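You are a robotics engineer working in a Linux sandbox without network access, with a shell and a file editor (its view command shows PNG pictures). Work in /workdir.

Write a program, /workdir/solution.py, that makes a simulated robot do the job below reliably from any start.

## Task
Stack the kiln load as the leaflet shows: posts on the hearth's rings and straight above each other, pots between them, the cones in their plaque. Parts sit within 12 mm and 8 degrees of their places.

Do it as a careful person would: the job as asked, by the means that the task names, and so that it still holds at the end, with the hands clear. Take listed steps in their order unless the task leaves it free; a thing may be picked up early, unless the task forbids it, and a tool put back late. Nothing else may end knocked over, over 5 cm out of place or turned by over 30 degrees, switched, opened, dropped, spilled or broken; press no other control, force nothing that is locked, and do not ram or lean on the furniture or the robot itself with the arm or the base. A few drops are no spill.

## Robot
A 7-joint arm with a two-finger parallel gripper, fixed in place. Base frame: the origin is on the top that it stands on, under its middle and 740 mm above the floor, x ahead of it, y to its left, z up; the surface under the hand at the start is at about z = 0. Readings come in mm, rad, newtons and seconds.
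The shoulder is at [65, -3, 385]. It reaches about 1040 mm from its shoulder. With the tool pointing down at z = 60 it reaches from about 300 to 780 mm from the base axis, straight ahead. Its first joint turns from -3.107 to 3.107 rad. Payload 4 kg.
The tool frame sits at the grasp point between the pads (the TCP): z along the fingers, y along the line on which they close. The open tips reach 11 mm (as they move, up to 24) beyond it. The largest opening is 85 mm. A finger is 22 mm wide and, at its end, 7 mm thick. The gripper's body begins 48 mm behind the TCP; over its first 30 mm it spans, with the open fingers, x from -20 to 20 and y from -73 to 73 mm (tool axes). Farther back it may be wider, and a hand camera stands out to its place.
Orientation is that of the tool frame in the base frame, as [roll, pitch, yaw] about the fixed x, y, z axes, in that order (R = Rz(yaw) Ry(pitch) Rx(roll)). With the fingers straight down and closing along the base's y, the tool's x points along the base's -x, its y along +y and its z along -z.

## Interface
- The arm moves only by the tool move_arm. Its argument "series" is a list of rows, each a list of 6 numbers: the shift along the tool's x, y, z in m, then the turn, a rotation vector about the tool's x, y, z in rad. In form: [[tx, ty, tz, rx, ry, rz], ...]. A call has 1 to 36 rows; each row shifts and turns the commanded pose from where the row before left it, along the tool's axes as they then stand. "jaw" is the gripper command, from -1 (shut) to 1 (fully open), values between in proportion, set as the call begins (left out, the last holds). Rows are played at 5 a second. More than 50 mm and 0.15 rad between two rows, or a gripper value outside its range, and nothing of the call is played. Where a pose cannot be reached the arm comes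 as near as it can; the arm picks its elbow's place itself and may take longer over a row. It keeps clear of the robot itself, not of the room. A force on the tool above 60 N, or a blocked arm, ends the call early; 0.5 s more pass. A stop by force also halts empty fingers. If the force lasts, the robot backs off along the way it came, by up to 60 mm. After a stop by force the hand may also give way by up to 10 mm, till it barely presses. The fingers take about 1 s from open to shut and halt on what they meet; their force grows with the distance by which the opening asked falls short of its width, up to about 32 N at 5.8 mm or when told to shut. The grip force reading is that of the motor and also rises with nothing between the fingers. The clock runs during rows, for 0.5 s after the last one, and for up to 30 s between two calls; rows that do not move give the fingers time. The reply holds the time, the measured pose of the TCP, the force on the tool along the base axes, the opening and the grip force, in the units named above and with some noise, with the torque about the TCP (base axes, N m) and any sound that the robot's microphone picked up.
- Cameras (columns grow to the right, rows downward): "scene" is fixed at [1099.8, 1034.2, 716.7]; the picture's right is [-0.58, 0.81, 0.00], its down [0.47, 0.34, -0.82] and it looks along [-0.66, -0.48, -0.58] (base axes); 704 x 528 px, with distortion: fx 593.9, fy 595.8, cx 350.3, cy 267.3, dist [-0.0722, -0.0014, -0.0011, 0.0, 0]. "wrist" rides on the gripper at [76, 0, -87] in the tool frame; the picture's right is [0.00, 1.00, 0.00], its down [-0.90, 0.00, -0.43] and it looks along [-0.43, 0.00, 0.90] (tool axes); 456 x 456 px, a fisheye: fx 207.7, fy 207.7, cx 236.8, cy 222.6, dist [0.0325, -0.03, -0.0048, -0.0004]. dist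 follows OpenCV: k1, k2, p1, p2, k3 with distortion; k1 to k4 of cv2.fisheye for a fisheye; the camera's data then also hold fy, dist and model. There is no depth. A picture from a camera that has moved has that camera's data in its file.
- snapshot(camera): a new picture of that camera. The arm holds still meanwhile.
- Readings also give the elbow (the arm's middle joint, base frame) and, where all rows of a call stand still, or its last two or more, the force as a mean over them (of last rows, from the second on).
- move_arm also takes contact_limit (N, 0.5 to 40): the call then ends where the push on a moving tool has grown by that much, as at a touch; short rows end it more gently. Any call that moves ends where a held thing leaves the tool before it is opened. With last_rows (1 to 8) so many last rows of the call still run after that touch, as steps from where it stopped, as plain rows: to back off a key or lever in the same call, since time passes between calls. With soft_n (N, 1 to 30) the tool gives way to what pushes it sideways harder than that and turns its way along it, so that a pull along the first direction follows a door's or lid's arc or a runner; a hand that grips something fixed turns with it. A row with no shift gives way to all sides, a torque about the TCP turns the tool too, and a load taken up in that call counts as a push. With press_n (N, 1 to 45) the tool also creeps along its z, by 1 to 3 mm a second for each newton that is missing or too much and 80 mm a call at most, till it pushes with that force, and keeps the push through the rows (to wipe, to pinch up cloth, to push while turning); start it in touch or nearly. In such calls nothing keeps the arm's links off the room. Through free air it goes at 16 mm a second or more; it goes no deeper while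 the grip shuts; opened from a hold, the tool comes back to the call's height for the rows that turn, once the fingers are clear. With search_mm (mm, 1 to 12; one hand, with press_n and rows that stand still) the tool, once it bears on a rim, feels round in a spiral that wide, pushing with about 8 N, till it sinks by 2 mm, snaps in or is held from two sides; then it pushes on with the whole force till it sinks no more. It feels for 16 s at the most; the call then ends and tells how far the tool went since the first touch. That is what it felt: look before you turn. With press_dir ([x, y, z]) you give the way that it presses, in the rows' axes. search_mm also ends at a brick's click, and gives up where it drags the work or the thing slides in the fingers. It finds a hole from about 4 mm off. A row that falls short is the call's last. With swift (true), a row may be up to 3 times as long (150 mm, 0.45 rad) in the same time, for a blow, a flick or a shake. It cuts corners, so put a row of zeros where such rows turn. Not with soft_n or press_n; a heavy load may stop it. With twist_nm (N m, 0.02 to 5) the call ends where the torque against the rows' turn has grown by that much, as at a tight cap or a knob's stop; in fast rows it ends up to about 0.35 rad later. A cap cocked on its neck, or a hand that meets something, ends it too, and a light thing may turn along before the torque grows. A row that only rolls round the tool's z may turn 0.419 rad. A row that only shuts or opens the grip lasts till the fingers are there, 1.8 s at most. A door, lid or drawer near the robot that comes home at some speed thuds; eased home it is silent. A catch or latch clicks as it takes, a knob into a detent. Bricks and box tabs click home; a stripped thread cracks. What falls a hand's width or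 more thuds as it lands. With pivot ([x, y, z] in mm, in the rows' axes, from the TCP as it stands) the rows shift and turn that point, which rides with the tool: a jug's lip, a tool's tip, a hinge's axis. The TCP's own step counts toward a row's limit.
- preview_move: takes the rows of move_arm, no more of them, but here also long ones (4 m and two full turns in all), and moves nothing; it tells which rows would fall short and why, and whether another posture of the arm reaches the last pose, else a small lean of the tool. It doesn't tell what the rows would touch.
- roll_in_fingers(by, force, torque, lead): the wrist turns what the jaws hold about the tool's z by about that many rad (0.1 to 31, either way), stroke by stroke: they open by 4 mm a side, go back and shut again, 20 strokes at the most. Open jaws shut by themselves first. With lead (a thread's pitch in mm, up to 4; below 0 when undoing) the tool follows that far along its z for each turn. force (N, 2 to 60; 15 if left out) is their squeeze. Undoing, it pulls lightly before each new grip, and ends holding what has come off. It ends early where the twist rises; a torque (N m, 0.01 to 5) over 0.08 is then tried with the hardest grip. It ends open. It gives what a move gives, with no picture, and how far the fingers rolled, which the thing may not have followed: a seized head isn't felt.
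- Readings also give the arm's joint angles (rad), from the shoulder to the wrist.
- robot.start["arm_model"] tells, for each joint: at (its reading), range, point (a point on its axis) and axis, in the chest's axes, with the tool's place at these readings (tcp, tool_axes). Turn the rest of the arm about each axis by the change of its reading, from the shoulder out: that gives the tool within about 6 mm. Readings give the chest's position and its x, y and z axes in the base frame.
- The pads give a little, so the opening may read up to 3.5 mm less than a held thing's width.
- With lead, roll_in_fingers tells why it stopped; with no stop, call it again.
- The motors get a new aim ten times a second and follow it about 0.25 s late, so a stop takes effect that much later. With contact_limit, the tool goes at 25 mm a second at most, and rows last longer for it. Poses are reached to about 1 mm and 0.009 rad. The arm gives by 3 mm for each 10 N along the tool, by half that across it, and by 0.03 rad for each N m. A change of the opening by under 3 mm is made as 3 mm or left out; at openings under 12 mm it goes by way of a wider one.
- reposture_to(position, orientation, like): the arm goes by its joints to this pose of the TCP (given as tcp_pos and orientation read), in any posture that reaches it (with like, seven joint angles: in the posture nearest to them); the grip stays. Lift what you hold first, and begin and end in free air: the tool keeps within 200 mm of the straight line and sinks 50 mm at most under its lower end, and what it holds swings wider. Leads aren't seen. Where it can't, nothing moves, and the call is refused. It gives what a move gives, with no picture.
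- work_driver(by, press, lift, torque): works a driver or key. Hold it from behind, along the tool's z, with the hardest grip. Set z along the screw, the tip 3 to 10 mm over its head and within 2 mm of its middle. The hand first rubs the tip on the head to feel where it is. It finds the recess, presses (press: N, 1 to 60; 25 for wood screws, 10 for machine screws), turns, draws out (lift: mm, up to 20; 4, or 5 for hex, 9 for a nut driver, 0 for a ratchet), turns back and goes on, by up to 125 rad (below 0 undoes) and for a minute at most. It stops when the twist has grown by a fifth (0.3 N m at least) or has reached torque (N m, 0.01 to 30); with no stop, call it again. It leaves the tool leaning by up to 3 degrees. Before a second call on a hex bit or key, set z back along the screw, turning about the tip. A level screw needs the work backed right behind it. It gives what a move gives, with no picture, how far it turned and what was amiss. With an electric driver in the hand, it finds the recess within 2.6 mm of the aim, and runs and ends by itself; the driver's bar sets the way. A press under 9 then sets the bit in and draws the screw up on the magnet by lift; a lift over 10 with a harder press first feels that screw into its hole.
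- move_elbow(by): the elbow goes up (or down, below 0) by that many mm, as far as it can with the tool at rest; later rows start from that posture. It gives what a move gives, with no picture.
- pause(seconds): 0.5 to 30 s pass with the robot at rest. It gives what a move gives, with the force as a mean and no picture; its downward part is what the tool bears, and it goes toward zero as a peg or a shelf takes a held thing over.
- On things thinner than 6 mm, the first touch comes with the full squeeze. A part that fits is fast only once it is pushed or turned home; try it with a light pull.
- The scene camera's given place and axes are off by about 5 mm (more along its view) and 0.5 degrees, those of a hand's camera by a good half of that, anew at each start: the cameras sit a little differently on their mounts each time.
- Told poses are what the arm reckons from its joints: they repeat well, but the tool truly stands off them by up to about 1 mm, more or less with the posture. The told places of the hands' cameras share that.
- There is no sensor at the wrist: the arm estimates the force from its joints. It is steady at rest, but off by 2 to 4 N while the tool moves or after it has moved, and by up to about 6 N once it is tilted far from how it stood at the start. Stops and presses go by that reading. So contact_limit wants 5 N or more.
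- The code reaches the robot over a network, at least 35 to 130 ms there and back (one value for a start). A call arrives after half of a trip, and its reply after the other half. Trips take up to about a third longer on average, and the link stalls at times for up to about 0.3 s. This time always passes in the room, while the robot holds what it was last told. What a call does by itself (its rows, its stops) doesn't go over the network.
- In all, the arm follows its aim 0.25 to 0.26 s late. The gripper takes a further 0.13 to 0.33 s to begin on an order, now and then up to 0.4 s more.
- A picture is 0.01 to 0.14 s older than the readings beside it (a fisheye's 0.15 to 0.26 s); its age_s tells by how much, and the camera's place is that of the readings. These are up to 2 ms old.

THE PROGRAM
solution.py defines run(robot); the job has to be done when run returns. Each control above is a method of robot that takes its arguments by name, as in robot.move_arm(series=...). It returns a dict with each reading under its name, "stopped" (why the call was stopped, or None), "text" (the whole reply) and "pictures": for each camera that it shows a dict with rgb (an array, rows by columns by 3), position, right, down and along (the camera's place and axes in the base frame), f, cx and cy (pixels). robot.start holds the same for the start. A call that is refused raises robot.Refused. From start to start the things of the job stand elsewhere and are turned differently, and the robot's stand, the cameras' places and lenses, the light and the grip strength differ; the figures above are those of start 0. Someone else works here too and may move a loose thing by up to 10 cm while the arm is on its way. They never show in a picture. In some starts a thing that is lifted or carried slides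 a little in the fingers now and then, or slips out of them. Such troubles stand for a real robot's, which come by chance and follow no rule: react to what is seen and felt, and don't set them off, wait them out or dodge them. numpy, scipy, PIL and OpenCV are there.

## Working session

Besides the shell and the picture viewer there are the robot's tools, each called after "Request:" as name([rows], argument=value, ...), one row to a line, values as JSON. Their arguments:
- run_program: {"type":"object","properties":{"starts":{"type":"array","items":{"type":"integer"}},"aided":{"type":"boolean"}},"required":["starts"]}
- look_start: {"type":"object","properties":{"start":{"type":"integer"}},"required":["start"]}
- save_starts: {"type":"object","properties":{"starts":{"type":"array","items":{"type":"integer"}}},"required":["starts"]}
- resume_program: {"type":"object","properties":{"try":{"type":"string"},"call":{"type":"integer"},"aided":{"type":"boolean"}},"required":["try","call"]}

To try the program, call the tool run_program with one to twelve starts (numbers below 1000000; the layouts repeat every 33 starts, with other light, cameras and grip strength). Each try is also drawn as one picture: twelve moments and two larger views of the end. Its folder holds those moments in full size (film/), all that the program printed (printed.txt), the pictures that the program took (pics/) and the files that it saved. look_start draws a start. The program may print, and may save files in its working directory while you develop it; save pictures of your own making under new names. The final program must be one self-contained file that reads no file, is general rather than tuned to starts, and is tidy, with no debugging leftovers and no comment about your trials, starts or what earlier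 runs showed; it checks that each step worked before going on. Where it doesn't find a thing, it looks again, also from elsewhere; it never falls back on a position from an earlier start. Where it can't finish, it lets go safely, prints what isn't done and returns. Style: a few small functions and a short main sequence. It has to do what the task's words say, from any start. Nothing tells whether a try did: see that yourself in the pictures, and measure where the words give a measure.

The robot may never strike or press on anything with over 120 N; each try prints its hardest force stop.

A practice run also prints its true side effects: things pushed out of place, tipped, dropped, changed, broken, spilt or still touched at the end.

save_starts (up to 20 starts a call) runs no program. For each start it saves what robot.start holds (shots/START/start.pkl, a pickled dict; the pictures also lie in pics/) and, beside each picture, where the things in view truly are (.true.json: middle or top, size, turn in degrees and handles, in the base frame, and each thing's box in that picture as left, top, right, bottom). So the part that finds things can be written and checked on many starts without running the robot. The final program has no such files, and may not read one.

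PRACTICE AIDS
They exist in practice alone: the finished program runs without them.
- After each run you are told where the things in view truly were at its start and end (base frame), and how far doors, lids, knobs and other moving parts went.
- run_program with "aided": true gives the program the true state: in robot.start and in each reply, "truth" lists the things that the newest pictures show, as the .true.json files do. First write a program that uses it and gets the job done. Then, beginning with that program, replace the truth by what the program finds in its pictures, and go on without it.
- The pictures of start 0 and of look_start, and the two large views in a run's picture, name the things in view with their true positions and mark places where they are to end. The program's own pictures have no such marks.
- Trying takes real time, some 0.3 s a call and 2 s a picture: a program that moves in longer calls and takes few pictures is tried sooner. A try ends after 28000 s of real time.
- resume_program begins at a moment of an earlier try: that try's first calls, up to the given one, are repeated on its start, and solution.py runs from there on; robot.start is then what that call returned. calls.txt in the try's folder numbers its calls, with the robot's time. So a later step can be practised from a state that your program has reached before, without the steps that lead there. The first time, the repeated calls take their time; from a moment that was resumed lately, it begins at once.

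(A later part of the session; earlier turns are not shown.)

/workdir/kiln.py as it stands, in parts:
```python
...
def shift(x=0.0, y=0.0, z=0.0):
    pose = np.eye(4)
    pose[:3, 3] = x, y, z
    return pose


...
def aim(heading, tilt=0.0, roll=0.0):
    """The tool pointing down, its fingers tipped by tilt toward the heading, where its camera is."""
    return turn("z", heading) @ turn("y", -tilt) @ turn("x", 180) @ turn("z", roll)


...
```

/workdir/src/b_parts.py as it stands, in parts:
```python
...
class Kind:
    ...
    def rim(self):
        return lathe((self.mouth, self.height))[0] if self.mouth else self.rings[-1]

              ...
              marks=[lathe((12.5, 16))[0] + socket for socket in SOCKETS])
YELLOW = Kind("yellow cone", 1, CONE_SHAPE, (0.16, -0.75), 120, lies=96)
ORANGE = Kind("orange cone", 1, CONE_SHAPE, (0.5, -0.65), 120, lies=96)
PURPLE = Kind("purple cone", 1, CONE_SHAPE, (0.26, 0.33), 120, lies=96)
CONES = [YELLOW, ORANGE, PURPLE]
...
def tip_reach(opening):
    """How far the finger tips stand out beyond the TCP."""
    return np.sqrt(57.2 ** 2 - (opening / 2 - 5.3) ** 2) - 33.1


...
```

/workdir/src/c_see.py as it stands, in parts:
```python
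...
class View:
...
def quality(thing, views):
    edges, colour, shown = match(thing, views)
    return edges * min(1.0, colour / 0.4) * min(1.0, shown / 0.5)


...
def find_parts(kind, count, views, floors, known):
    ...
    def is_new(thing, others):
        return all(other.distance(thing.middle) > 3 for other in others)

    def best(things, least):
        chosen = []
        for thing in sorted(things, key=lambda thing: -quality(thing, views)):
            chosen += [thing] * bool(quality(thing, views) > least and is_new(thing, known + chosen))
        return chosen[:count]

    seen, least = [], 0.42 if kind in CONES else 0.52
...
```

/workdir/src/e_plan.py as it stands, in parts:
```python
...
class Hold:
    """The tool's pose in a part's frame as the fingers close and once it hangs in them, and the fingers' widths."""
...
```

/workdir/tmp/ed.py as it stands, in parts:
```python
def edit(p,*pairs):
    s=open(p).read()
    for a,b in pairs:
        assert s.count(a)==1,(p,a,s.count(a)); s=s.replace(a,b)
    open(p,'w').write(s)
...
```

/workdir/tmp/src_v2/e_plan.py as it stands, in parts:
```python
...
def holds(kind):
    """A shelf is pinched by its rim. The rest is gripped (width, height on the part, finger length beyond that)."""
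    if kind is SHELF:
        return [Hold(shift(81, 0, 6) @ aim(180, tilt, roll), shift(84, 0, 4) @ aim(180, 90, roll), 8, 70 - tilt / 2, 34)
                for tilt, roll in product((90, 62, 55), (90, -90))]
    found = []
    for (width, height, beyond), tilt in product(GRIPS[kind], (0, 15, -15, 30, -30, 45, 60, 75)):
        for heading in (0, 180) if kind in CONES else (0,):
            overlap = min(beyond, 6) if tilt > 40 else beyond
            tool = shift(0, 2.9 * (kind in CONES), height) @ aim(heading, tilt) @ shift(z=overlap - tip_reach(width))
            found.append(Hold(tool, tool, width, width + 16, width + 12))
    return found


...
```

```bash
cd /workdir; cat src/d_arm.py src/e_plan.py
```

```text
# ---------------------------------------------------------------- the arm

class Trouble(Exception):
    """A step did not work out."""


def through(poses, step):
    """Poses a row apart on straight lines through the given ones, without the first."""
    found = []
    for a, b in zip(poses, poses[1:]):
        way, about = b[:3, 3] - a[:3, 3], rotvec(b @ inv(a))
        count = int(max(norm(way), norm(about) / 0.003) / step) + 1
        found += [shift(*part * way) @ turned(a, spin(part * about)) for part in np.arange(1, count + 1) / count]
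    return found


class Arm:
    """Moves the arm, and relates its joint angles to the tool's pose."""

    def __init__(self, robot):
        self.robot, self.reading, model = robot, robot.start, robot.start["arm_model"]
        points = np.add([*model["point"], model["tcp"]], robot.start["chest position"])
        self.shoulder, self.lengths = np.r_[points[0, :2], points[1, 2]], norm(np.diff(points[1::2], axis=0), axis=1)
        self.limits = np.array(model["range"])
        self.limits[0, 1] = 1.83        # beyond this the upper arm meets the pole on its stand
        self.pose, self.shut = self.measured, False

    @property
    def measured(self):
        return shift(*self.reading["tcp_pos"]) @ spin(Rotation.from_euler("xyz", self.reading["orientation"]).as_rotvec())

    @property
    def joints(self):
        return np.array(self.reading["joint angles"])

    @property
    def width(self):
        return self.reading["gripper_width"]

    @property
    def holding(self):
        return self.shut and self.width > 4

    def slack(self, joints):
        return np.minimum(joints - self.limits[:, 0], self.limits[:, 1] - joints).min(-1)

    def forward(self, joints):
        """The tool's poses, the elbow's and the wrist's places for rows of joint angles."""
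        upper = Rotation.from_euler("ZYZ", joints[:, :3] * [1, 1, -1])
        fore = upper * Rotation.from_rotvec(joints[:, 3:4] * [0, 1, 0])
        hand = fore * Rotation.from_euler("ZYZ", joints[:, 4:] * [-1, 1, -1] + [0, 0, np.pi])
        links = [link.apply([0, 0, length]) for link, length in zip((upper, fore, hand), self.lengths)]
        elbow, wrist, tool = self.shoulder + np.cumsum(links, axis=0)
        poses = np.tile(np.eye(4), (len(joints), 1, 1))
        poses[:, :3, :3], poses[:, :3, 3] = hand.as_matrix(), tool
        return poses, elbow, wrist

    def postures(self, poses, twist=0.0):
        """Joint angles for tool poses: the elbow up but away from the pole, the fifth joint near twist."""
        a, b, c = self.lengths
        x, y, z = (wrist := poses[:, :3, 3] - c * poses[:, :3, 2] - self.shoulder).T
        elbow = np.arccos(np.clip((x * x + y * y + z * z - a * a - b * b) / (2 * a * b), -1, 1))
        pitch = np.arctan2(np.hypot(x, y), z) - np.arctan2(b * np.sin(elbow), a + b * np.cos(elbow))
        swivel = Rotation.from_rotvec(unit(wrist) * 1.6 * np.maximum(np.arctan2(y, x) - 1.66, 0)[:, None])
        arm = np.c_[np.arctan2(y, x), pitch, 0 * x]
        upper = swivel * Rotation.from_euler("ZYZ", arm)
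        arm = np.where(swivel.magnitude()[:, None] > 0, upper.as_euler("ZYZ") * [1, 1, -1], arm)
        fore = upper * Rotation.from_rotvec(elbow[:, None] * [0, 1, 0])
        fifth, sixth, seventh = (fore.inv() * Rotation.from_matrix(poses[:, :3, :3])).as_euler("ZYZ").T
        flip = np.cos(fifth + twist) < 0
        fifth, seventh = (np.angle(np.exp(1j * (np.pi * flip - angle))) for angle in (fifth, seventh - np.pi))
        return np.c_[arm, elbow, fifth, np.where(flip, -sixth, sixth), seventh]

    def play(self, poses, opening=None, **options):
        """Runs through the poses and comes to rest; tells why it was stopped, if it was."""
        steps = [inv(a) @ b for a, b in zip([self.pose] + poses, poses)]
        rows = [np.r_[step[:3, 3] / 1000, rotvec(step)].tolist() for step in steps] + [[0.0] * 6] * (1 + bool(poses))
        if opening is not None:
            options["jaw"], self.shut = min(opening / 42.5 - 1, 1.0), opening == 0
        for first in range(0, len(rows), 36):
            self.reading = self.robot.move_arm(series=rows[first:first + 36], **options)
            if self.reading["stopped"]:
                self.pose = self.measured
                return self.reading["stopped"]
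        self.pose = ([self.pose] + poses)[-1]

    def confirm(self, stopped):
        if stopped or apart(self.pose, self.measured) > 8:
            self.pose = self.measured
            raise Trouble(stopped or "the arm fell short")

    def go(self, *goals, step=40.0, **options):
        """Goes straight through the goals."""
        self.confirm(self.play(through([self.pose, *goals], step), **options))

    def feel_down(self, goal):
        """Goes slowly to the goal; tells whether it met something on the way."""
        return bool(self.play(through([self.pose, goal], 1.5), contact_limit=6))

    def swing(self, posture):
        """Goes straight by the joints to the posture, in short stretches."""
        count = int(np.abs(posture - self.joints)[:6].max() / 0.7) + 1
        for joints in np.linspace(self.joints, posture, count + 1)[1:]:
            pose = self.forward(joints[None])[0][0]
            angles = Rotation.from_matrix(pose[:3, :3]).as_euler("xyz")
            try:
                self.reading = self.robot.reposture_to(position=pose[:3, 3].tolist(), orientation=angles.tolist(),
                                                       like=joints.tolist())
                self.pose = pose
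                self.confirm(self.reading["stopped"])
            except self.robot.Refused:
                say('   REFUSED hop', joints)  # DEV
                self.go(*self.forward(np.linspace(self.joints, joints, 9)[1:])[0])


# ---------------------------------------------------------------- planning

CARRY_LEVEL = BOARD + VASE.height       # nothing that stands loose on the board is higher
ABOVE = 30.0                            # a part is felt down from this high, as it may have slid in the fingers
# Grips: the part's width, the height on it, and how far the finger tips go beyond that.
GRIPS = {TALL: [(26, 46, 16)], SHORT: [(26, 28, 14)], CUP: [(48, 34, 14)], DISH: [(49, 22, 13)],
         VASE: [(44, 22, 12), (25, 56, 8)], PLAQUE: [(34, 11, 7)], **dict.fromkeys(CONES, [(17.5, 15, 5.3)])}


@dataclass
class Hold:
    """The tool's pose in a part's frame as the fingers close and once it hangs in them, and the fingers' widths."""
    closing: np.ndarray
    carrying: np.ndarray
    width: float
    opening: float
    release: float


def sloped(degrees):
    """A shelf resting on its far side with the gripped side raised, which keeps the knuckles off the board."""
    return shift(x=-70) @ turn("y", -degrees) @ shift(x=70)


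def holds(thing):
    """The ways to grip a part. A shelf is pinched by its rim, and a fallen cone by its two upper faces."""
    kind, found = thing.kind, []
    if kind is SHELF:
        for roll in (90, -90):
            level = shift(85.5, 0, 4) @ aim(180, 90, roll)
            on_block = [Hold(shift(81, 0, 6) @ aim(180, tilt, roll), level, 8, 70 - tilt / 2, 42) for tilt in (62, 55)]
            found += on_block if thing.top < 100 else [Hold(sloped(3) @ level, level, 8, 36, 42)]
    elif kind in CONES and thing.fallen:
        for roll in (0, 180):
            tool = shift(0, -2.7, 15) @ aim(-90, 80, roll) @ shift(z=-tip_reach(17))
            found.append(Hold(tool, tool, 17, 34, 30))
    else:
        tilts = (45, 60, 75) + ((90, 115, 135, -65, -90, -115) if thing.fallen else (0, 15, -15, 30, -30))
        for (width, height, beyond), tilt, heading in product(GRIPS[kind], tilts, (0, 180) if kind in CONES else (0,)):
            overlap = min(beyond, 6) if abs(tilt) > 40 else beyond
            tool = shift(0, 2.9 * (kind in CONES), height) @ aim(heading, tilt) @ shift(z=overlap - tip_reach(width))
            found.append(Hold(tool, tool, width, width + 16, width + 12))
    return found


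def way_out(grasp):
    """The open hand draws back from a part, then rises to where its camera sees it well."""
    near = grasp @ shift(z=-40)
    return [near, shift(z=45) @ near]


def gaps(poses, balls, obstacles):
    """The gap between the balls and each obstacle (first axis) at each of the tool's poses; 99 if it is wide."""
    points = (poses[..., :3, :3] @ balls[:, :3].T + poses[..., :3, 3:]).swapaxes(-1, -2)
    low, high = (pick(points.reshape(-1, 3) + sign * 65, axis=0) for pick, sign in ((np.min, -1), (np.max, 1)))
    found = np.full((len(obstacles), *poses.shape[:-2]), 99.0)
    for i, obstacle in enumerate(obstacles):
        if (obstacle.corners.max(0) > low).all() and (obstacle.corners.min(0) < high).all():
            found[i] = (obstacle.distance(points) - balls[:, 3]).min(-1)
    return found


def grasp_costs(arm, grasps, opening, obstacles):
    """How awkward each grasp is, for the joints and for what stands round it; infinite if it won't do."""
    ways = np.array([[grasp, grasp @ shift(z=-20), *way_out(grasp), shift(z=25) @ grasp, shift(z=50) @ grasp]
                     for grasp in grasps])
    slack = arm.slack(arm.postures(ways.reshape(-1, 4, 4))).reshape(len(grasps), -1).min(1)
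    costs, usable = np.full(len(grasps), np.inf), slack > 0.1
    if usable.any():
        room = gaps(ways[usable], hand_balls(opening), obstacles).min(-1)
        costs[usable] = np.where(room.min(0) > 0.5, (np.maximum(14 - room, 0) ** 2).sum(0), np.inf)
    return costs + 150 * np.maximum(0.6 - slack, 0) + 25 * (1 + grasps[:, 2, 2])


def load_balls(opening, kind=None, carrying=None):
    """The hand and the part that it carries, with room for that to slide."""
    corners = apply(inv(carrying), kind.rings[:, ::max(1, kind.rings.shape[1] // 16)].reshape(-1, 3)) if kind else []
    return np.array([*hand_balls(opening), *((*corner, 0 if kind is SHELF else 10) for corner in corners)])


def steeper(pose, tilt):
    """The pose with the fingers no more than tilt from straight down."""
    excess = max(0, 180 - lean(pose) - tilt)
    return turned(pose, spin(unit(np.cross(pose[:3, 2], (0, 0, -1))) * np.radians(excess)))


def clear_over(arm, stops, twists, balls, obstacles):
    """Raises three tool poses till the joints' straight ways between them are free. Gives their postures, or None."""
    shares = np.maximum(1 - np.abs(np.linspace(0, 2, 25)[:, None] - [0, 1, 2]), 0)
    while stops[:, 2, 3].max() < 420:
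        postures = arm.postures(stops, twists)
        poses, elbows, wrists = arm.forward(shares @ postures)
        lowest = (poses[:, 2, :3] @ balls[:, :3].T - balls[:, 3]).min(1) + poses[:, 2, 3]
        forearm = np.min([obstacle.distance(np.linspace(elbows, wrists, 7)).min(0) for obstacle in obstacles], axis=0)
        tight = (lowest < CARRY_LEVEL + 12) | (gaps(poses, balls, obstacles).min(0) < 20) | (forearm < 55)
        if not tight.any():
            return postures if arm.slack(postures).min() > 0.08 else None
        stops[:, 2, 3] += 12 * shares[tight].max(0)
    return None


def route(arm, twist, start, goal, balls, obstacles):
    """A way over everything: the pose to rise to from start, and the postures that lead on to above the goal; or None."""
    first, usual = arm.postures(start[None], twist)[0], arm.postures(goal[None])[0]
    lasts = [last for last in (usual, arm.postures(goal[None], usual[4] + np.pi)[0]) if abs(last[4]) < 2.3]
    for last, tilt in product(sorted(lasts, key=lambda last: norm(last - first)), (90, 45, 0)):
        middle = steeper(arm.forward((first + last)[None] / 2)[0][0], tilt)
        middle[:3, 3] = (start + goal)[:3, 3] / 2
        stops = np.array([start, middle, goal])
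        postures = clear_over(arm, stops, np.linspace(first[4], last[4], 3), balls, obstacles)
        if postures is not None:
            return stops[0], postures
    return None


def lift_off(thing, grasp):
    """Straight up, after drawing the part out from under the robot's stand if it reaches under it."""
    plate, slide = ROBOT_STAND[0], np.zeros(3)
    while plate.under(thing.corners + slide, 10).any():
        slide[:2] += 5 * unit((thing.middle - plate.middle)[:2])
    return [shift(*slide[:2], rise) @ grasp for rise in (3, 60 if thing.kind is SHELF else 25)]


@dataclass
class Move:
    """A part, how it is held, the tool's poses for taking it and letting it go, and the pose that it then has."""
    thing: Thing
    hold: Hold
    grasp: np.ndarray
    release: np.ndarray
    goal: np.ndarray


def rehearse(arm, move, scenery):
    """Whether there are ways to the part, and with it to its place."""
    thing, hold, others = move.thing, move.hold, [each for each in scenery if each is not move.thing]
    fetch = route(arm, arm.joints[4], arm.pose, way_out(move.grasp)[-1], load_balls(max(arm.width, hold.opening)), scenery)
    return fetch and route(arm, fetch[1][-1, 4], lift_off(thing, move.grasp)[-1], shift(z=ABOVE) @ move.release,
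                           load_balls(hold.width, thing.kind, hold.carrying), others)


def plan_move(arm, things, place, scenery, skip=0):
    """The least awkward move that brings one of the things to the place, or None; the best few may be skipped."""
    kind, options = place.kind, []
    step, slope = (3, sloped(4)) if kind is SHELF else (kind.repeat or 15, np.eye(4))
    turns = np.array([turn("z", yaw) for yaw in np.arange(0, 360, step)])
    sides = np.r_[turns, shift(z=kind.height) @ turn("x", 180) @ turns] if kind in (TALL, SHORT) else turns
    for thing, hold in ((thing, hold) for thing in things for hold in holds(thing)):
        others = [each for each in scenery if each is not thing]
        grasps, releases = thing.pose @ sides @ hold.closing, place.pose @ turns @ slope @ hold.carrying
        first, last = arm.postures(grasps)[:, 6:], arm.postures(releases)[:, 6]
        costs = 2 * (np.abs(first - arm.joints[6]) + np.abs(last - first))
        costs += grasp_costs(arm, grasps, hold.opening, others)[:, None]
        if np.isfinite(costs).any():
            costs += grasp_costs(arm, releases, hold.release, others)
        options += [(costs[i, j], Move(thing, hold, grasps[i], releases[j], place.pose @ turns[j]))
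                    for i, j in np.argwhere(costs < np.inf)]
    options.sort(key=lambda option: option[0])
    ranks = np.unique(np.geomspace(1, len(options), 40).astype(int)) - 1 if options else []
    say('   options', len(options), [round(o[0]) for o in options[:3]])  # DEV
    return next((options[rank][1] for rank in np.roll(ranks, -skip) if rehearse(arm, options[rank][1], scenery)), None)
```

```bash
cd /workdir; cat src/f_job.py src/rec.py build.sh
```

```text
# ---------------------------------------------------------------- keeping track

OVERHEAD = (0, -20, 90, 0)      # the hand's x, y, heading and tilt, from the hearth
LOOKOUTS = [[(-230, 0, 100, 0), (-60, 150, 10, 0), OVERHEAD, (210, 10, 45, 15)],
            [(-300, 100, 60, 0), (-150, -40, 150, 0), (60, 120, 45, 15), (260, -80, 0, 15)]]
CLEAR_FIT = 0.7                 # a fit that is good enough to show that a part has shifted
CAMERA_FREEDOM = np.array([3, 3, 3, 0.006, 0.006, 0.006])


def fills(thing, place):
    """Whether the thing sits well at the place."""
    offset, repeat = inv(place.pose) @ thing.pose, thing.kind.repeat
    twist = np.radians((bearing(offset[:3, 0]) + repeat / 2) % repeat - repeat / 2) if repeat else 0
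    return thing.kind is place.kind and thing.upright and max(norm(offset[:3, 3]), abs(twist) * thing.kind.radius) < 6


def refit(thing, views, trust=0.0):
    """Brings a thing's pose up to date if the fit is better than trust. False if the views show it not to be about there."""
    kind, views = thing.kind, [view for view in views if unit(view.pose[:3, 3] - thing.middle)[2] > 0.35]
    if match(thing, views)[2] < 0.5:
        return True
    free = freedom(kind) if thing.upright else freedom(kind, rise=2, tilt=0.1)
    guesses = [thing.pose @ turn("z", yaw) for yaw in ((0, -20, 20) if kind in CONES else (0,))]
    seen = best_fit(kind, guesses, views, free)
    if quality(seen, views) < CLEAR_FIT:
        beside = best_fit(kind, [step @ pose for step in ring_of_shifts(9) for pose in guesses], views, free)
        seen = beside if quality(beside, views) > max(quality(seen, views) + 0.15, 0.6) else seen
    say('   refit', thing.kind.name, (seen.pose - thing.pose)[:3, 3], round(np.degrees(norm(rotvec(inv(thing.pose) @ seen.pose))), 1), np.array(match(seen, views)), seen.pose[:3, 3])  # DEV
    least = 0.3 if kind in CONES else 0.45
    if quality(seen, views) > max(least, trust):
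        thing.pose = seen.pose
    return quality(seen, views) > least


class Bench:
    """The robot at its work, with what it knows of the things round it."""

    def __init__(self, robot):
        self.robot, self.arm, self.camera = robot, Arm(robot), Camera()
        self.fixtures, self.things, self.load = [TABLE, *ROBOT_STAND], [], []
        self.hearth = self.board = self.blocks = None

    def scenery(self, without=None):
        return self.fixtures + [thing for thing in self.things if thing is not without]

    def undone(self):
        return [place for place in self.load if not any(fills(thing, place) for thing in self.things)]

    def loose(self):
        return [thing for thing in self.things if not any(fills(thing, place) for place in self.load)]

    def look(self):
        picture = self.robot.snapshot(camera="wrist")["pictures"]["wrist"]
        say('   picture', self.robot.count, 't', self.arm.reading['clock'])  # DEV
        return View(picture, self.camera, self.arm.measured, self.arm.width)

    def travel(self, goal, opening=0, carried=None):
        """Goes over everything to above the goal, with the carried thing or with room to open the fingers."""
        arm = self.arm
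        balls = (load_balls(arm.width, carried.kind, inv(carried.pose) @ arm.pose) if carried
                 else load_balls(max(arm.width, opening)))
        way = route(arm, arm.joints[4], arm.pose, goal, balls, self.scenery(carried))
        if way is None:
            raise Trouble("no free way")
        raised, (first, *postures) = way
        if apart(raised, arm.pose) > 1:
            arm.go(raised)
        for posture in [first] * int(np.abs(first - arm.joints).max() > 0.4) + postures:
            arm.swing(posture)

    def survey(self, lookouts):
        views = []
        for x, y, heading, tilt in lookouts:
            with suppress(Trouble):
                self.travel(self.hearth.pose @ shift(x, y, 260) @ aim(heading, tilt), opening=85)
                self.arm.go(self.arm.pose, opening=85)
                views.append(self.look())
        return views

    def locate_hearth(self, scene, view):
        """By the scene camera's picture; else by a new one, or by the wrist camera from one side to the other."""
        hearth = find_hearth([scene]) or find_hearth([View(self.robot.snapshot(camera="scene")["pictures"]["scene"], Camera())])
        views = [view]
        for heading in () if hearth else (75, 45, 15):
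            self.travel(turn("z", heading) @ shift(500, 0, 380) @ aim(0))
            self.arm.go(self.arm.pose)
            views.append(self.look())
        self.hearth = hearth or find_hearth(views)
        if self.hearth is None:
            raise Trouble("the hearth was not found")

    def get_bearings(self):
        """Finds the hearth and the leaflet, learns how the wrist camera sits, and finds the parts."""
        scene = View(self.robot.start["pictures"]["scene"], Camera())
        views = [View(self.robot.start["pictures"]["wrist"], self.camera, self.arm.measured, self.arm.width)]
        self.locate_hearth(scene, views[0])
        self.fixtures.append(fixture(box(800, 250, 265), self.hearth.pose @ shift(0, -350, -BOARD)))    # for the leaflet
        views += self.survey(LOOKOUTS[0])
        adjust([self.hearth], views, freedom(HEARTH), camera_freedom=CAMERA_FREEDOM, reaches=(12, 10, 8, 6, 4, 3, 2, 2))
        self.furnish(views, scene)
        self.take_stock(views)
        adjust([self.hearth, *(thing for thing in self.things if thing.upright)], views, freedom(HEARTH),
               camera_freedom=CAMERA_FREEDOM, reaches=(3, 2, 2, 1.5, 1.5))
        self.furnish(views, scene)
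        say('hearth', self.hearth.pose[:3, 3], bearing(self.hearth.pose[:3, 0]), 'camera', self.camera.offset[:3, 3], rotvec(self.camera.offset) * 1000, self.camera.cast)  # DEV
        self.account_for_all(views)

    def furnish(self, views, scene):
        """Sets out what goes with the hearth, and takes the light's colour from the board."""
        self.board, *self.blocks = ware_board(self.hearth.pose)
        self.fixtures = [TABLE, *ROBOT_STAND, self.hearth, self.board, *self.blocks, find_leaflet(views + [scene], self.hearth)]
        self.load = kiln_load(self.hearth.pose)
        points = apply(self.board.pose, list(product(range(-420, 421, 20), range(-150, 151, 20), [BOARD])))
        tints = [sample(view.tints, view.project(points))[view.shows(view.project(points))] for view in views]
        self.camera.cast = np.median(np.vstack(tints), axis=0) - BOARD_TINT

    def showing(self, thing, views):
        """The views in which nothing stands before the thing."""
        top = apply(thing.pose, (0, 0, 0.8 * thing.kind.height))
        return [view for view in views if not any(other.distance(np.linspace(top, view.pose[:3, 3], 60)).min() < 3
                                                  for other in self.scenery(thing))]

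    def top_of(self, base):
        """The base, or the highest shelf over it."""
        shelves = [thing for thing in self.things if thing.kind is SHELF and base.under(thing.middle)]
        return max([base, *shelves], key=lambda thing: thing.top)

    def floors(self, kind):
        """What a loose part of the kind may be on. Posts and sockets count as a small floor for the part due there."""
        raised = self.blocks if kind is SHELF else [self.top_of(base) for base in (self.hearth, *self.blocks)]
        due = [place for place in self.undone()[:1] if place.kind is kind and kind in (SHELF, *CONES)]
        return [self.board, *raised, *(fixture(box(50, 50, 1), place.pose @ shift(z=-1)) for place in due)]

    def take_stock(self, views):
        """Checks the parts that are built in, and finds the others anew."""
        loose = self.loose()
        self.things = [thing for thing in self.things
                       if thing not in loose and refit(thing, self.showing(thing, views), CLEAR_FIT)]
        for kind in PARTS:
            missing = kind.count - sum(thing.kind is kind for thing in self.things)
            for thing in find_parts(kind, missing, views, self.floors(kind), self.scenery()) if missing else []:
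                say('   found', kind.name, thing.middle, round(lean(thing.pose)), round(quality(thing, views), 2))  # DEV
                self.things.append(thing)

    def account_for_all(self, views=None):
        """Takes stock, and again from elsewhere if a part is missing."""
        views = views or self.survey(LOOKOUTS[0])
        self.take_stock(views)
        if len(self.things) < len(self.load):
            self.take_stock(views + self.survey(LOOKOUTS[1]))

    def check(self, view):
        """Makes sure that the parts nearby which the view shows are still where they were."""
        for thing in self.things:
            if norm(thing.middle - view.pose[:3, 3]) < 300 and self.showing(thing, [view]):
                if match(thing, [view])[2] > 0.8 and quality(thing, [view]) < 0.25 and not refit(thing, [view], CLEAR_FIT):
                    raise Trouble(f"a {thing.kind.name} has moved")


# ---------------------------------------------------------------- choosing what to do

def spots_aside(bench, thing):
    """Free places for a part: upright on the board or on a block; for a fallen one also lying, its top toward the robot."""
    kind, points = thing.kind, apply(bench.board.pose, list(product(range(-400, 401, 40), range(-120, 121, 40), [BOARD + 20])))
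    room = np.min([other.distance(points) for other in bench.scenery(thing) if other.top > BOARD + 1], axis=0)
    costs = norm(points - thing.middle, axis=1) + 2 * np.maximum(norm(points, axis=1) - 650, 0) - 4 * np.minimum(room, 80)
    on_board = []
    for _ in range(5):
        best = points[np.argmin(costs + 1000 * (room < kind.radius + 20))]
        on_board.append(shift(*best[:2], BOARD))
        costs[norm(points - best, axis=1) < 110] = np.inf
    on_blocks = [block.pose @ turn("z", yaw) @ shift(0, 15, bench.top_of(block).top - BOARD)
                 for block, yaw in product(bench.blocks, range(0, 360, 90))
                 if all(other.kind is SHELF or not block.under(other.middle) for other in bench.things)]
    lying = [tipped(kind, spot[:3, 3], bearing(spot[:3, 3]) - 90, lean(thing.pose), bench.board) for spot in on_board]
    return [Thing(kind, pose) for pose in on_board + on_blocks + lying * int(thing.fallen)]


def choose_move(bench, skip):
    """The leaflet's next step if it can be done; else a part is stood up or put aside to make way for it."""
    place, loose = bench.undone()[0], bench.loose()
    if place.kind in CONES:
        sockets = apply(next(thing for thing in bench.things if thing.kind is PLAQUE).pose, SOCKETS)[:, :2]
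        place.pose[:2, 3] = min(sockets, key=lambda socket: norm(socket - place.pose[:2, 3]))
    strays = [thing for thing in loose if bench.hearth.under(thing.middle)]
    wanted = strays or [thing for thing in loose if thing.kind is place.kind]
    if place.kind is SHELF:
        wanted = sorted(wanted, key=lambda shelf: norm(shelf.middle))[-1:]
    ready = [thing for thing in wanted if thing.kind is place.kind and not thing.fallen]
    say('STEP', place.kind.name, place.pose[:3, 3], len(strays), len(wanted), len(ready))  # DEV
    move = plan_move(bench.arm, ready, place, bench.scenery(), skip)
    neighbours = [other for thing in wanted for other in (bench.things if strays else loose)
                  if other.distance(thing.corners).min() < 50 and other.top > thing.corners[:, 2].min() + 5]
    aside = (plan_move(bench.arm, [thing], spot, bench.scenery(), skip) for thing in dict.fromkeys(wanted + neighbours)
             if thing.kind is not SHELF for spot in spots_aside(bench, thing))
    move = move or next(filter(None, aside), None)
    if move is None:
        raise Trouble(f"no {place.kind.name} was found that can be brought to its place")
    return move


# ---------------------------------------------------------------- the job

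def take_aim(bench, move, poses):
    """Looks at the part from the poses and shifts the grasp to suit. False if the hand has no room there."""
    thing, expected, views = move.thing, move.thing.pose, []
    for pose in poses:
        bench.arm.go(pose, step=20, opening=move.hold.opening)
        views.append(bench.look())
    if not refit(thing, views):
        raise Trouble(f"the {thing.kind.name} is not where it was")
    bench.check(views[-1])
    move.grasp = thing.pose @ inv(expected) @ move.grasp
    ways = np.array([move.grasp, *way_out(move.grasp)])
    return gaps(ways, hand_balls(move.hold.opening), bench.scenery(thing)).min() > 0


def pick_up(bench, move):
    """Closes in on the part, grips it and lifts it off. False if the move has to be planned anew."""
    arm, thing, hold, hover = bench.arm, move.thing, move.hold, way_out(move.grasp)[-1]
    bench.travel(hover, opening=hold.opening)
    lookouts = [hover] if thing.upright else [shift(z=18) @ hover @ shift(y=side) for side in (-35, 35)]
    if not take_aim(bench, move, lookouts):
        return False
    arm.go(way_out(move.grasp)[-1])
    if not take_aim(bench, move, way_out(move.grasp)[:1]):
        return False
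    arm.go(way_out(move.grasp)[0], move.grasp, step=5, contact_limit=10)
    arm.go(opening=0)
    say('   grip', arm.width, arm.reading['grip_force'], arm.reading['ft_force'], (inv(move.grasp) @ arm.measured)[:3, 3])  # DEV
    if thing.kind is not SHELF and abs(arm.width - hold.width) > 4:
        arm.go(opening=hold.opening)
        raise Trouble(f"the fingers missed the {thing.kind.name}")
    arm.go(*lift_off(thing, move.grasp), step=15)
    thing.pose = arm.pose @ inv(hold.carrying)
    say('   lifted', arm.width, arm.reading['mean force'])  # DEV
    DROP(bench, move, 'lifted')  # DEV
    return True


def lower(arm, kind, release):
    """Lowers the held part till it stands. A cone that meets its socket's rim is tried a little to the side."""
    arm.go(shift(z=ABOVE) @ release)
    for offset in [np.eye(4)] + (ring_of_shifts(1.3) + ring_of_shifts(2.6)) * (kind in CONES):
        goal = offset @ release
        if arm.pose[2, 3] < release[2, 3] + 10:
            arm.go(shift(z=2) @ arm.pose, shift(z=arm.pose[2, 3] + 2 - goal[2, 3]) @ goal)
        touched = arm.feel_down(shift(z=-6) @ goal)
        height = (arm.measured - release)[2, 3]
        say('   touch', (arm.measured - release)[:3, 3], arm.reading['ft_force'], touched, arm.width)  # DEV
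        if kind is SHELF and arm.holding and height < 6:
            return arm.go(release)
        if touched and arm.holding and (height < 3 or kind not in CONES):
            return None
    raise Trouble(f"the {kind.name} did not come to stand")


def check_grip(arm, move):
    if abs(arm.width - move.hold.width) > 4:
        raise Trouble(f"the {move.thing.kind.name} is not held as it should be")


def set_down(bench, move):
    """Carries the part to its place, lets go once it stands there, and looks at it."""
    arm, thing = bench.arm, move.thing
    check_grip(arm, move)
    bench.travel(shift(z=ABOVE) @ move.release, carried=thing)
    DROP(bench, move, 'carried')  # DEV
    check_grip(arm, move)
    lower(arm, thing.kind, move.release)
    arm.go(opening=move.hold.release)
    thing.pose = move.goal
    near, hover = way_out(arm.pose)
    arm.go(near, near, hover, step=20)
    for view in bench.survey([OVERHEAD]) if thing.kind is SHELF else [bench.look()]:
        if not refit(thing, [view], CLEAR_FIT * (thing.kind in CONES)):
            raise Trouble(f"the {thing.kind.name} is not where it was put")
        bench.check(view)


def let_go(bench, move):
    """Puts back what the fingers still hold, and backs off."""
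    arm = bench.arm
    if arm.holding:
        move.thing.pose = arm.pose @ inv(move.hold.carrying)
        with suppress(Trouble):
            bench.travel(lift_off(move.thing, move.grasp)[-1], carried=move.thing)
    if arm.holding:
        arm.feel_down(shift(z=-arm.pose[2, 3]) @ arm.pose)
        arm.play([], opening=move.hold.opening)
    arm.play(through([arm.pose, *way_out(arm.pose)], 20))


def build(bench):
    """Does move after move; after trouble it takes stock, and gives up if that keeps happening."""
    troubles = 0
    for _ in range(2 * len(bench.load)):
        move = None
        try:
            move = choose_move(bench, skip=5 * max(troubles - 1, 0))
            say('   from', move.thing.kind.name, move.thing.pose[:3, 3], 'to', move.goal[:3, 3], 'tilt', round(180 - lean(move.grasp)), round(180 - lean(move.release)), 'width', move.hold.width)  # DEV
            if pick_up(bench, move):
                set_down(bench, move)
                troubles = 0
            if not bench.undone():
                bench.take_stock(bench.survey(LOOKOUTS[0][1::-1]))
        except Trouble as trouble:
            troubles += 1
            print(f"Looking again: {trouble}.")
            say('TROUBLE', trouble, bench.robot.count)  # DEV
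            let_go(bench, move)
            bench.account_for_all()
        if troubles > 4 or not bench.undone():
            return


def run(robot):
    robot = Recorder(robot); np.set_printoptions(precision=2, suppress=True, linewidth=200)  # DEV
    bench = Bench(robot)
    try:
        bench.get_bearings()
        build(bench)
    except Trouble as trouble:
        print(f"Not begun: {trouble}.")
    else:
        missing = ", ".join(place.kind.name for place in bench.undone())
        print(f"Not in place: {missing}." if missing else "The kiln load is stacked.")


# ---- development recorder
import pickle as _pk, time as _time
_LOG = open('log.txt', 'w')
def say(*a): print(*a, file=_LOG, flush=True)
class Recorder:
    def __init__(s, robot):
        s.robot, s.start, s.Refused, s.file = robot, robot.start, robot.Refused, open('calls.pkl', 'wb')
        s.count = -1
        s.keep('start', {}, robot.start)
    def keep(s, name, kw, r):
        s.count += 1
        _pk.dump((name, kw, {**r, 'pictures': {c: {k: v for k, v in p.items() if k != 'rgb'} for c, p in r.get('pictures', {}).items()}}), s.file); s.file.flush()
    def __getattr__(s, name):
        def call(**kw):
            r = getattr(s.robot, name)(**kw); s.keep(name, kw, r); return r
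        return call

KEYS = {0: 1099.8, 2: 771.2, 3: 475.3, 4: 651.5, 5: 905.9, 6: 828.0, 7: 463.7, 8: 329.6, 9: 666.7, 10: 394.0, 11: 486.2, 12: 559.9, 13: 440.2, 14: 93.0, 15: 823.4, 16: 322.5, 17: 475.7, 18: 747.1, 19: 708.4, 20: 108.9, 21: 422.6, 22: 267.7, 23: 779.5, 24: 408.5, 25: 1069.0, 26: 545.3, 27: 95.4, 28: 263.3, 29: 551.8, 30: 436.1, 31: -80.3, 32: 587.8, 34: 479.2}
SCHEDULE = {
 0: {('tall post','lifted',1): dict(tilt=40), ('vase','lifted',1): dict(tilt=50)},
 9: {('cup','lifted',1): dict(tilt=65), ('short post','lifted',1): dict(tilt=55)},
 11: {('tall post','carried',2): dict(down=15, tilt=40), ('dish','lifted',1): dict(tilt=65)},
 5: {('cup','carried',2): dict(by=(22, 10, 0)), ('short post','carried',3): dict(down=15, tilt=55)},
 7: {('shelf','carried',1): dict(off=(8, 6, 0)), ('shelf','carried',3): dict(off=(-7, -7, 0)), ('vase','carried',2): dict(down=15, tilt=50)},
 3: {('yellow cone','lifted',1): dict(tilt=30), ('plaque','carried',1): dict(down=30, tilt=15, by=(10, -15, 0))},
}
_seen = {}
def DROP(bench, move, when):
    n = {v: k for k, v in KEYS.items()}.get(round(float(bench.robot.start['pictures']['scene']['position'][0]), 1))
    key = move.thing.kind.name, when
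    _seen[key] = _seen.get(key, 0) + 1
    how = SCHEDULE.get(n, {}).get((*key, _seen[key]))
    if not how: return
    arm = bench.arm; say('DROP', n, key, how)
    if 'off' in how: move.release = shift(*how['off']) @ move.release; return
    if 'down' in how: arm.go(shift(z=how['down']) @ move.release)
    arm.go(shift(*how.get('by', (0, 0, 0))) @ arm.pose)
    arm.go(arm.pose @ turn('y', how.get('tilt', 0)), step=20)
    arm.go(opening=move.hold.opening); arm.go(shift(z=60) @ arm.pose); arm.go(opening=0)
_run = run
def run(robot):
    try: _run(robot)
    except Exception:
        import traceback; say(traceback.format_exc()); print('CRASH')
#!/bin/bash
# kiln.py: for offline work; solution.py: with the recorder, or without the DEV lines if "final" is given
cat src/[a-z]_*.py src/devsay.py > kiln.py
if [ "$1" = final ]; then cat src/[a-z]_*.py | grep -v '# DEV$' > solution.py; else cat src/[a-z]_*.py src/rec.py > solution.py; fi
```

```bash
cd /workdir; cp -r src tmp/src_v3
python - <<'EOF'
from ed import *
edit('src/b_parts.py',
 ('(0.16, -0.75), 120, lies=96)','(0.16, -0.75), 120)'),
 ('(0.5, -0.65), 120, lies=96)','(0.5, -0.65), 120)'),
 ('(0.26, 0.33), 120, lies=96)','(0.26, 0.33), 120)'))
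edit('src/e_plan.py',
 ('''    elif kind in CONES and thing.fallen:
        for roll in (0, 180):
            tool = shift(0, -2.7, 15) @ aim(-90, 80, roll) @ shift(z=-tip_reach(17))
            found.append(Hold(tool, tool, 17, 34, 30))
''',''),
 ('A shelf is pinched by its rim, and a fallen cone by its two upper faces.','A shelf is pinched by its rim.'))
edit('src/c_see.py',
 ('''        chosen = []
        for thing in sorted(things, key=lambda thing: -quality(thing, views)):
            chosen += [thing] * bool(quality(thing, views) > least and is_new(thing, known + chosen))
        return chosen[:count]
''','''        chosen, merit = [], {thing: quality(thing, views) - 0.1 * thing.fallen for thing in things}
        for thing in sorted(things, key=merit.get, reverse=True):
            chosen += [thing] * bool(merit[thing] > least and is_new(thing, known + chosen))
        return chosen[:count]
'''))
EOF
./build.sh; cat tmp/stock.py; cat tmp/mock.py | head -60; cat tmp/stats.py
```

```text
import sys
from dev import *
import kiln
for run in sys.argv[1:]:
    r=Replay(run); b=Bench(r); t0=time.time()
    if len(sys.argv)==2: kiln.say=lambda *a: print(*a)
    b.survey=lambda l,r=r,b=b: wviews(r.cs,b.camera)[1:5] if l is LOOKOUTS[0] else print('SECOND') or []
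    b.get_bearings(); s=int(run.split('start')[1]); s=s if s==34 else (s%33 if s%33!=1 else 34)
    errs=[]
    for k,c,tilt in true_things(s):
        t=min((t for t in b.things if t.kind is k),key=lambda t:norm(t.middle-c),default=None)
        if t is None or norm(t.middle-c)>3.5 or tilt>3 or not t.upright: errs.append((k.name,c,tilt,t and t.middle.round(),t and round(lean(t.pose))))
    print(run,len(b.things),f'{time.time()-t0:.0f}s',b.hearth.pose[:2,3],errs)
import sys,warnings; warnings.filterwarnings('ignore')
from dev import *
import kiln
LAY=pickle.load(open('tmp/layouts.pkl','rb'))
class Mock:
    def __init__(s,n): s.start=lib.load(n)
def world(n):
    d=LAY[n]; H=Thing(HEARTH,d['H']); things=[Thing(PARTS[i],p) for i,p in d['things'] if not(PARTS[i] is ORANGE and apply(inv(H.pose),p[:3,3])[1]<0)]
    if not any(t.kind is ORANGE for t in things): things.append(Thing(ORANGE,H.pose@shift(-275,140,0)))
    fx=[TABLE,*ROBOT_STAND,H,*ware_board(H.pose),Thing(LEAFLET,d['L'])]
    return H,things,fx
def goto(a,goal,balls,obs):
    r=route(a,a.joints[4],a.pose,goal,balls,obs); a.reading={**a.reading,'joint angles':a.postures(goal[None],r[1][-1,4])[0]}; a.pose=goal
    return a.forward(r[1])[0][:,2,3].round(),np.abs(np.diff(r[1],axis=0)).max(1).sum().round(1)
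def line_to(a,goal): a.reading={**a.reading,'joint angles':a.postures(goal[None],a.joints[4])[0]}; a.pose=goal
def sim(n,verbose=False):
    H,things,fx=world(n); a=Arm(Mock(n)); done=[]; t0=time.time(); notes=[]
    rk=[]; kiln.say=lambda *x: rk.append(x[1]) if x[0]=='route' else 0
    cnt=[0]; old=kiln.rehearse
    def reh(*x): cnt[0]+=1; return old(*x)
    kiln.rehearse=reh
    goto(a,H.pose@shift(210,10,260)@aim(45,15),load_balls(85),fx+things)
    for place in kiln_load(H.pose):
        cnt[0]=0; rk.clear(); t1=time.time()
        sp=[t for t in things if t.kind is place.kind and t not in done]
        if place.kind is SHELF: sp=[max(sp,key=lambda t:norm(t.pose[:2,3]))]
        m=plan_move(a,sp,place,fx+things)
        if m is None:
            notes.append(f'FAIL {place.kind.name}'); t=next(t for t in things if t.kind is place.kind and t not in done); t.pose=place.pose; done.append(t); continue
        others=[t for t in fx+things if t is not m.thing]; near,hover=way_out(m.grasp); rel=m.release
        r1=goto(a,hover,load_balls(max(a.width,m.hold.opening)),fx+things); line_to(a,m.grasp); q1=a.joints; line_to(a,lift_off(m.thing,m.grasp)[-1])
        r2=goto(a,shift(z=ABOVE)@rel,load_balls(m.hold.width,place.kind,m.hold.carrying),others); line_to(a,rel); q2=a.joints; line_to(a,way_out(rel)[-1])
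        a.reading['gripper_width']=m.hold.release
        g1=gaps(np.array([m.grasp,near]),hand_balls(m.hold.opening),others).min(); g2=gaps(np.array([rel,way_out(rel)[0]]),hand_balls(m.hold.release),others).min()
        line=f"{place.kind.name} at {m.thing.pose[:2,3].round()} tilt {180-lean(m.grasp):.0f}/{180-lean(rel):.0f} az {(bearing(m.grasp[:3,2])+180-bearing(H.pose[:3,0]))%360:.0f}/{(bearing(rel[:3,2])+180-bearing(H.pose[:3,0]))%360:.0f} gap {g1:.0f}/{g2:.0f} tries {cnt[0]} r{rk[-2:]} {r2[0] if place.kind is SHELF else ''}"
        if verbose: print(line,f'w {m.hold.width} {r1} {r2}',q1,q2,f'{time.time()-t1:.1f}s',flush=True)
        elif cnt[0]>1 or (min(g1,g2)<5 and place.kind not in CONES+[PLAQUE]) or place.kind is SHELF or 180-lean(rel)>40: notes.append(line)
        m.thing.pose=m.goal; done.append(m.thing)
    kiln.rehearse=old
    print(n,f'{time.time()-t0:.0f}s','; '.join(notes),flush=True)
if __name__=='__main__':
    for n in sys.argv[1:]: sim(int(n),len(sys.argv)==2)
import re,sys,glob,collections,numpy as np
np.set_printoptions(precision=2,suppress=True,linewidth=200)
Q=collections.defaultdict(list); T=collections.defaultdict(list); G=collections.defaultdict(list)
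q=lambda m: m[0]*min(1,m[1]/.4)*min(1,m[2]/.5)
for f in sorted(sum((glob.glob(f'runs/{p}*/log.txt') for p in sys.argv[1:]),[])):
    phase=None; kind=None; n=0
    for l in open(f):
        a=[np.array(x.replace(',',' ').split(),float) for x in re.findall(r'\[([^\]]*)\]',l)] if l.startswith(('   refit','   in hand','   touch')) else 0
        if l.startswith('   from'): kind=l[8:l.index(' [')]; phase=iter(['hover','near']); cur=None
        if l.startswith('   picture') and phase and not last.startswith('   picture'): cur=next(phase,None)
        if l.startswith('   refit '+str(kind)) and phase and cur:
            Q[kind,cur].append((q(a[1]),np.linalg.norm(a[0]),f[5:-8])); cur=None
        if l.startswith('   touch'): T[kind].append((a[0][2],f[5:-8])); phase=iter(['placed'])
        if l.startswith('   grip'): G[kind].append(float(l.split()[1]))
        if l.startswith(('TROUBLE','Traceback')): print(f[5:-8],l.strip()[:110]); phase=None
        last=l
for k in sorted(Q):
    s=sorted(Q[k]); d=sorted(Q[k],key=lambda x:-x[1]); print(*k,len(s),'q',np.array([x[0] for x in s[:2]]),s[0][2][9:],round(s[len(s)//2][0],2),'shift',np.array([x[1] for x in d[:3]]).round(1),d[0][2][9:],round(d[len(d)//2][1],1))
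for k in sorted(T): s=sorted(T[k]); print(k,len(s),'touch',np.array([x[0] for x in s])[[0,len(s)//2,-3,-2,-1]],s[-1][1],'grip',np.percentile(G[k],[0,5,50,100]))
```

```bash
cd /workdir; export OMP_NUM_THREADS=1; (timeout 560 python tmp/stock.py runs/016_start2 runs/016_start14 runs/016_start6 runs/016_start8 runs/016_start4 runs/016_start12 runs/017_start7 runs/017_start0 > tmp/o1.txt 2>&1 &) ; timeout 560 python tmp/mock.py 0 3 4 13 14 15 27 29 31 32 > tmp/o2.txt 2>&1; sleep 5; cat tmp/o1.txt; cut -c1-420 tmp/o2.txt
```

```text
Traceback (most recent call last):
  File "/workdir/tmp/stock.py", line 5, in <module>
    r=Replay(run); b=Bench(r); t0=time.time()
  File "/workdir/dev.py", line 67, in __init__
    def __init__(s,run): s.cs=calls(run); s.start=s.cs[0][2]; s.count=0
                              ~~~~~^^^^^
  File "/workdir/dev.py", line 34, in calls
    f=open(f'/workdir/runs/{run}/calls.pkl','rb'); out=[]; files=sorted(glob.glob(f'/workdir/runs/{run}/pics/*.png'),key=lambda p:int(os.path.basename(p).split('_')[0]))
FileNotFoundError: [Errno 2] No such file or directory: '/workdir/runs/runs/016_start2/calls.pkl'
0 15s shelf at [800. 380.] tilt 62/86 az 159/177 gap 12/5 tries 1 r[] [178. 187. 192.]; shelf at [100. 380.] tilt 62/86 az 336/177 gap 12/4 tries 1 r[] [221. 273. 257.]
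3 12s shelf at [700. 380.] tilt 62/86 az 258/177 gap 13/5 tries 1 r[] [260. 341. 281.]; shelf at [  0. 380.] tilt 55/86 az 351/177 gap 12/4 tries 1 r[] [215. 264. 223.]; vase at [725. 561.] tilt 45/45 az 195/315 gap 46/22 tries 1 r[] 
4 10s shelf at [800. 280.] tilt 62/86 az 156/177 gap 12/5 tries 1 r[] [178. 189. 194.]; shelf at [100. 280.] tilt 62/86 az 342/177 gap 12/4 tries 1 r[] [240. 281. 210.]
13 12s shelf at [750. 380.] tilt 62/86 az 267/177 gap 13/5 tries 1 r[] [256. 341. 273.]; shelf at [ 50. 380.] tilt 62/86 az 339/177 gap 12/4 tries 1 r[] [217. 276. 214.]; vase at [756. 609.] tilt 45/45 az 225/315 gap 46/22 tries 1 r[] 
14 18s shelf at [750. 380.] tilt 62/86 az 267/177 gap 13/5 tries 1 r[] [256. 341. 277.]; dish at [142. 281.] tilt 22/45 az 18/315 gap 12/10 tries 1 r[] ; shelf at [ 50. 380.] tilt 62/86 az 339/177 gap 12/4 tries 1 r[] [258. 366. 289.]; vase at [748. 560.] tilt 45/45 az 240/315 gap 46/22 tries 1 r[] 
15 14s shelf at [ 764. -367.] tilt 62/86 az 207/177 gap 12/5 tries 1 r[] [178. 191. 196.]; shelf at [269. 127.] tilt 62/86 az 342/174 gap 12/4 tries 1 r[] [195. 256. 251.]; vase at [ 897. -232.] tilt 45/45 az 180/135 gap 46/46 tries 1 r[] 
27 13s shelf at [750. 380.] tilt 62/86 az 255/177 gap 13/5 tries 1 r[] [251. 341. 277.]; shelf at [ 50. 380.] tilt 62/86 az 339/177 gap 12/4 tries 1 r[] [217. 276. 214.]; vase at [723. 595.] tilt 45/45 az 225/315 gap 46/22 tries 1 r[] 
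29 14s shelf at [800. 280.] tilt 62/86 az 156/177 gap 12/5 tries 1 r[] [178. 189. 194.]; shelf at [100. 280.] tilt 62/86 az 342/177 gap 12/4 tries 1 r[] [240. 281. 213.]; vase at [838. 450.] tilt 45/45 az 195/135 gap 46/46 tries 1 r[] 
31 13s shelf at [750. 330.] tilt 62/86 az 255/177 gap 13/5 tries 1 r[] [252. 352. 272.]; shelf at [ 50. 330.] tilt 55/86 az 351/177 gap 12/4 tries 1 r[] [243. 286. 211.]; vase at [757. 547.] tilt 45/45 az 195/315 gap 46/22 tries 1 r[] 
32 11s shelf at [800. 280.] tilt 62/86 az 156/177 gap 12/5 tries 1 r[] [178. 189. 194.]; dish at [404. 521.] tilt 13/45 az 270/315 gap 13/13 tries 1 r[] ; shelf at [100. 280.] tilt 62/86 az 342/177 gap 12/4 tries 1 r[] [240. 281. 228.]; vase at [825. 440.] tilt 45/45 az 180/135 gap 46/46 tries 1 r[] 
```

```bash
cd /workdir; export OMP_NUM_THREADS=1; (timeout 560 python tmp/stock.py 016_start2 016_start14 016_start6 016_start8 015_start3 015_start15 > tmp/o1.txt 2>&1 &) ; timeout 560 python tmp/stock.py 016_start4 016_start12 017_start7 017_start0 017_start5 017_start9 017_start11 > tmp/o2.txt 2>&1; sleep 15; cat tmp/o1.txt tmp/o2.txt | cut -c1-400
```

```text
016_start2 20 64s [450.7  400.66] [('dish', array([183., 274.,  21.]), 39, array([183., 276.,  21.]), 41), ('dish', array([132., 628.,  20.]), 33, array([133., 628.,  20.]), 32)]
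016_start14 20 45s [399.7  399.22] [('dish', array([142., 273.,  20.]), 34, array([143., 274.,  21.]), 36)]
016_start6 20 30s [449.15 401.16] []
016_start8 20 32s [449.81 399.54] []
015_start3 20 59s [350.5  399.78] [('cup', array([628., 250.,  23.]), 0, array([622., 253.,  23.]), 0)]
015_start15 20 51s [ 531.49 -106.86] [('dish', array([389., 306.,  26.]), 0, array([391., 303.,  26.]), 0)]
016_start4 20 35s [450.56 300.21] []
016_start12 20 39s [449.35 401.42] []
017_start7 20 85s [450.2  400.74] []
017_start0 20 29s [448.6 399.5] []
017_start5 20 32s [449.61 402.09] [('dish', array([167., 273.,  20.]), 36, array([167., 277.,  20.]), 39)]
017_start9 20 48s [450.89 401.58] []
017_start11 20 37s [448.13 401.5 ] []
```

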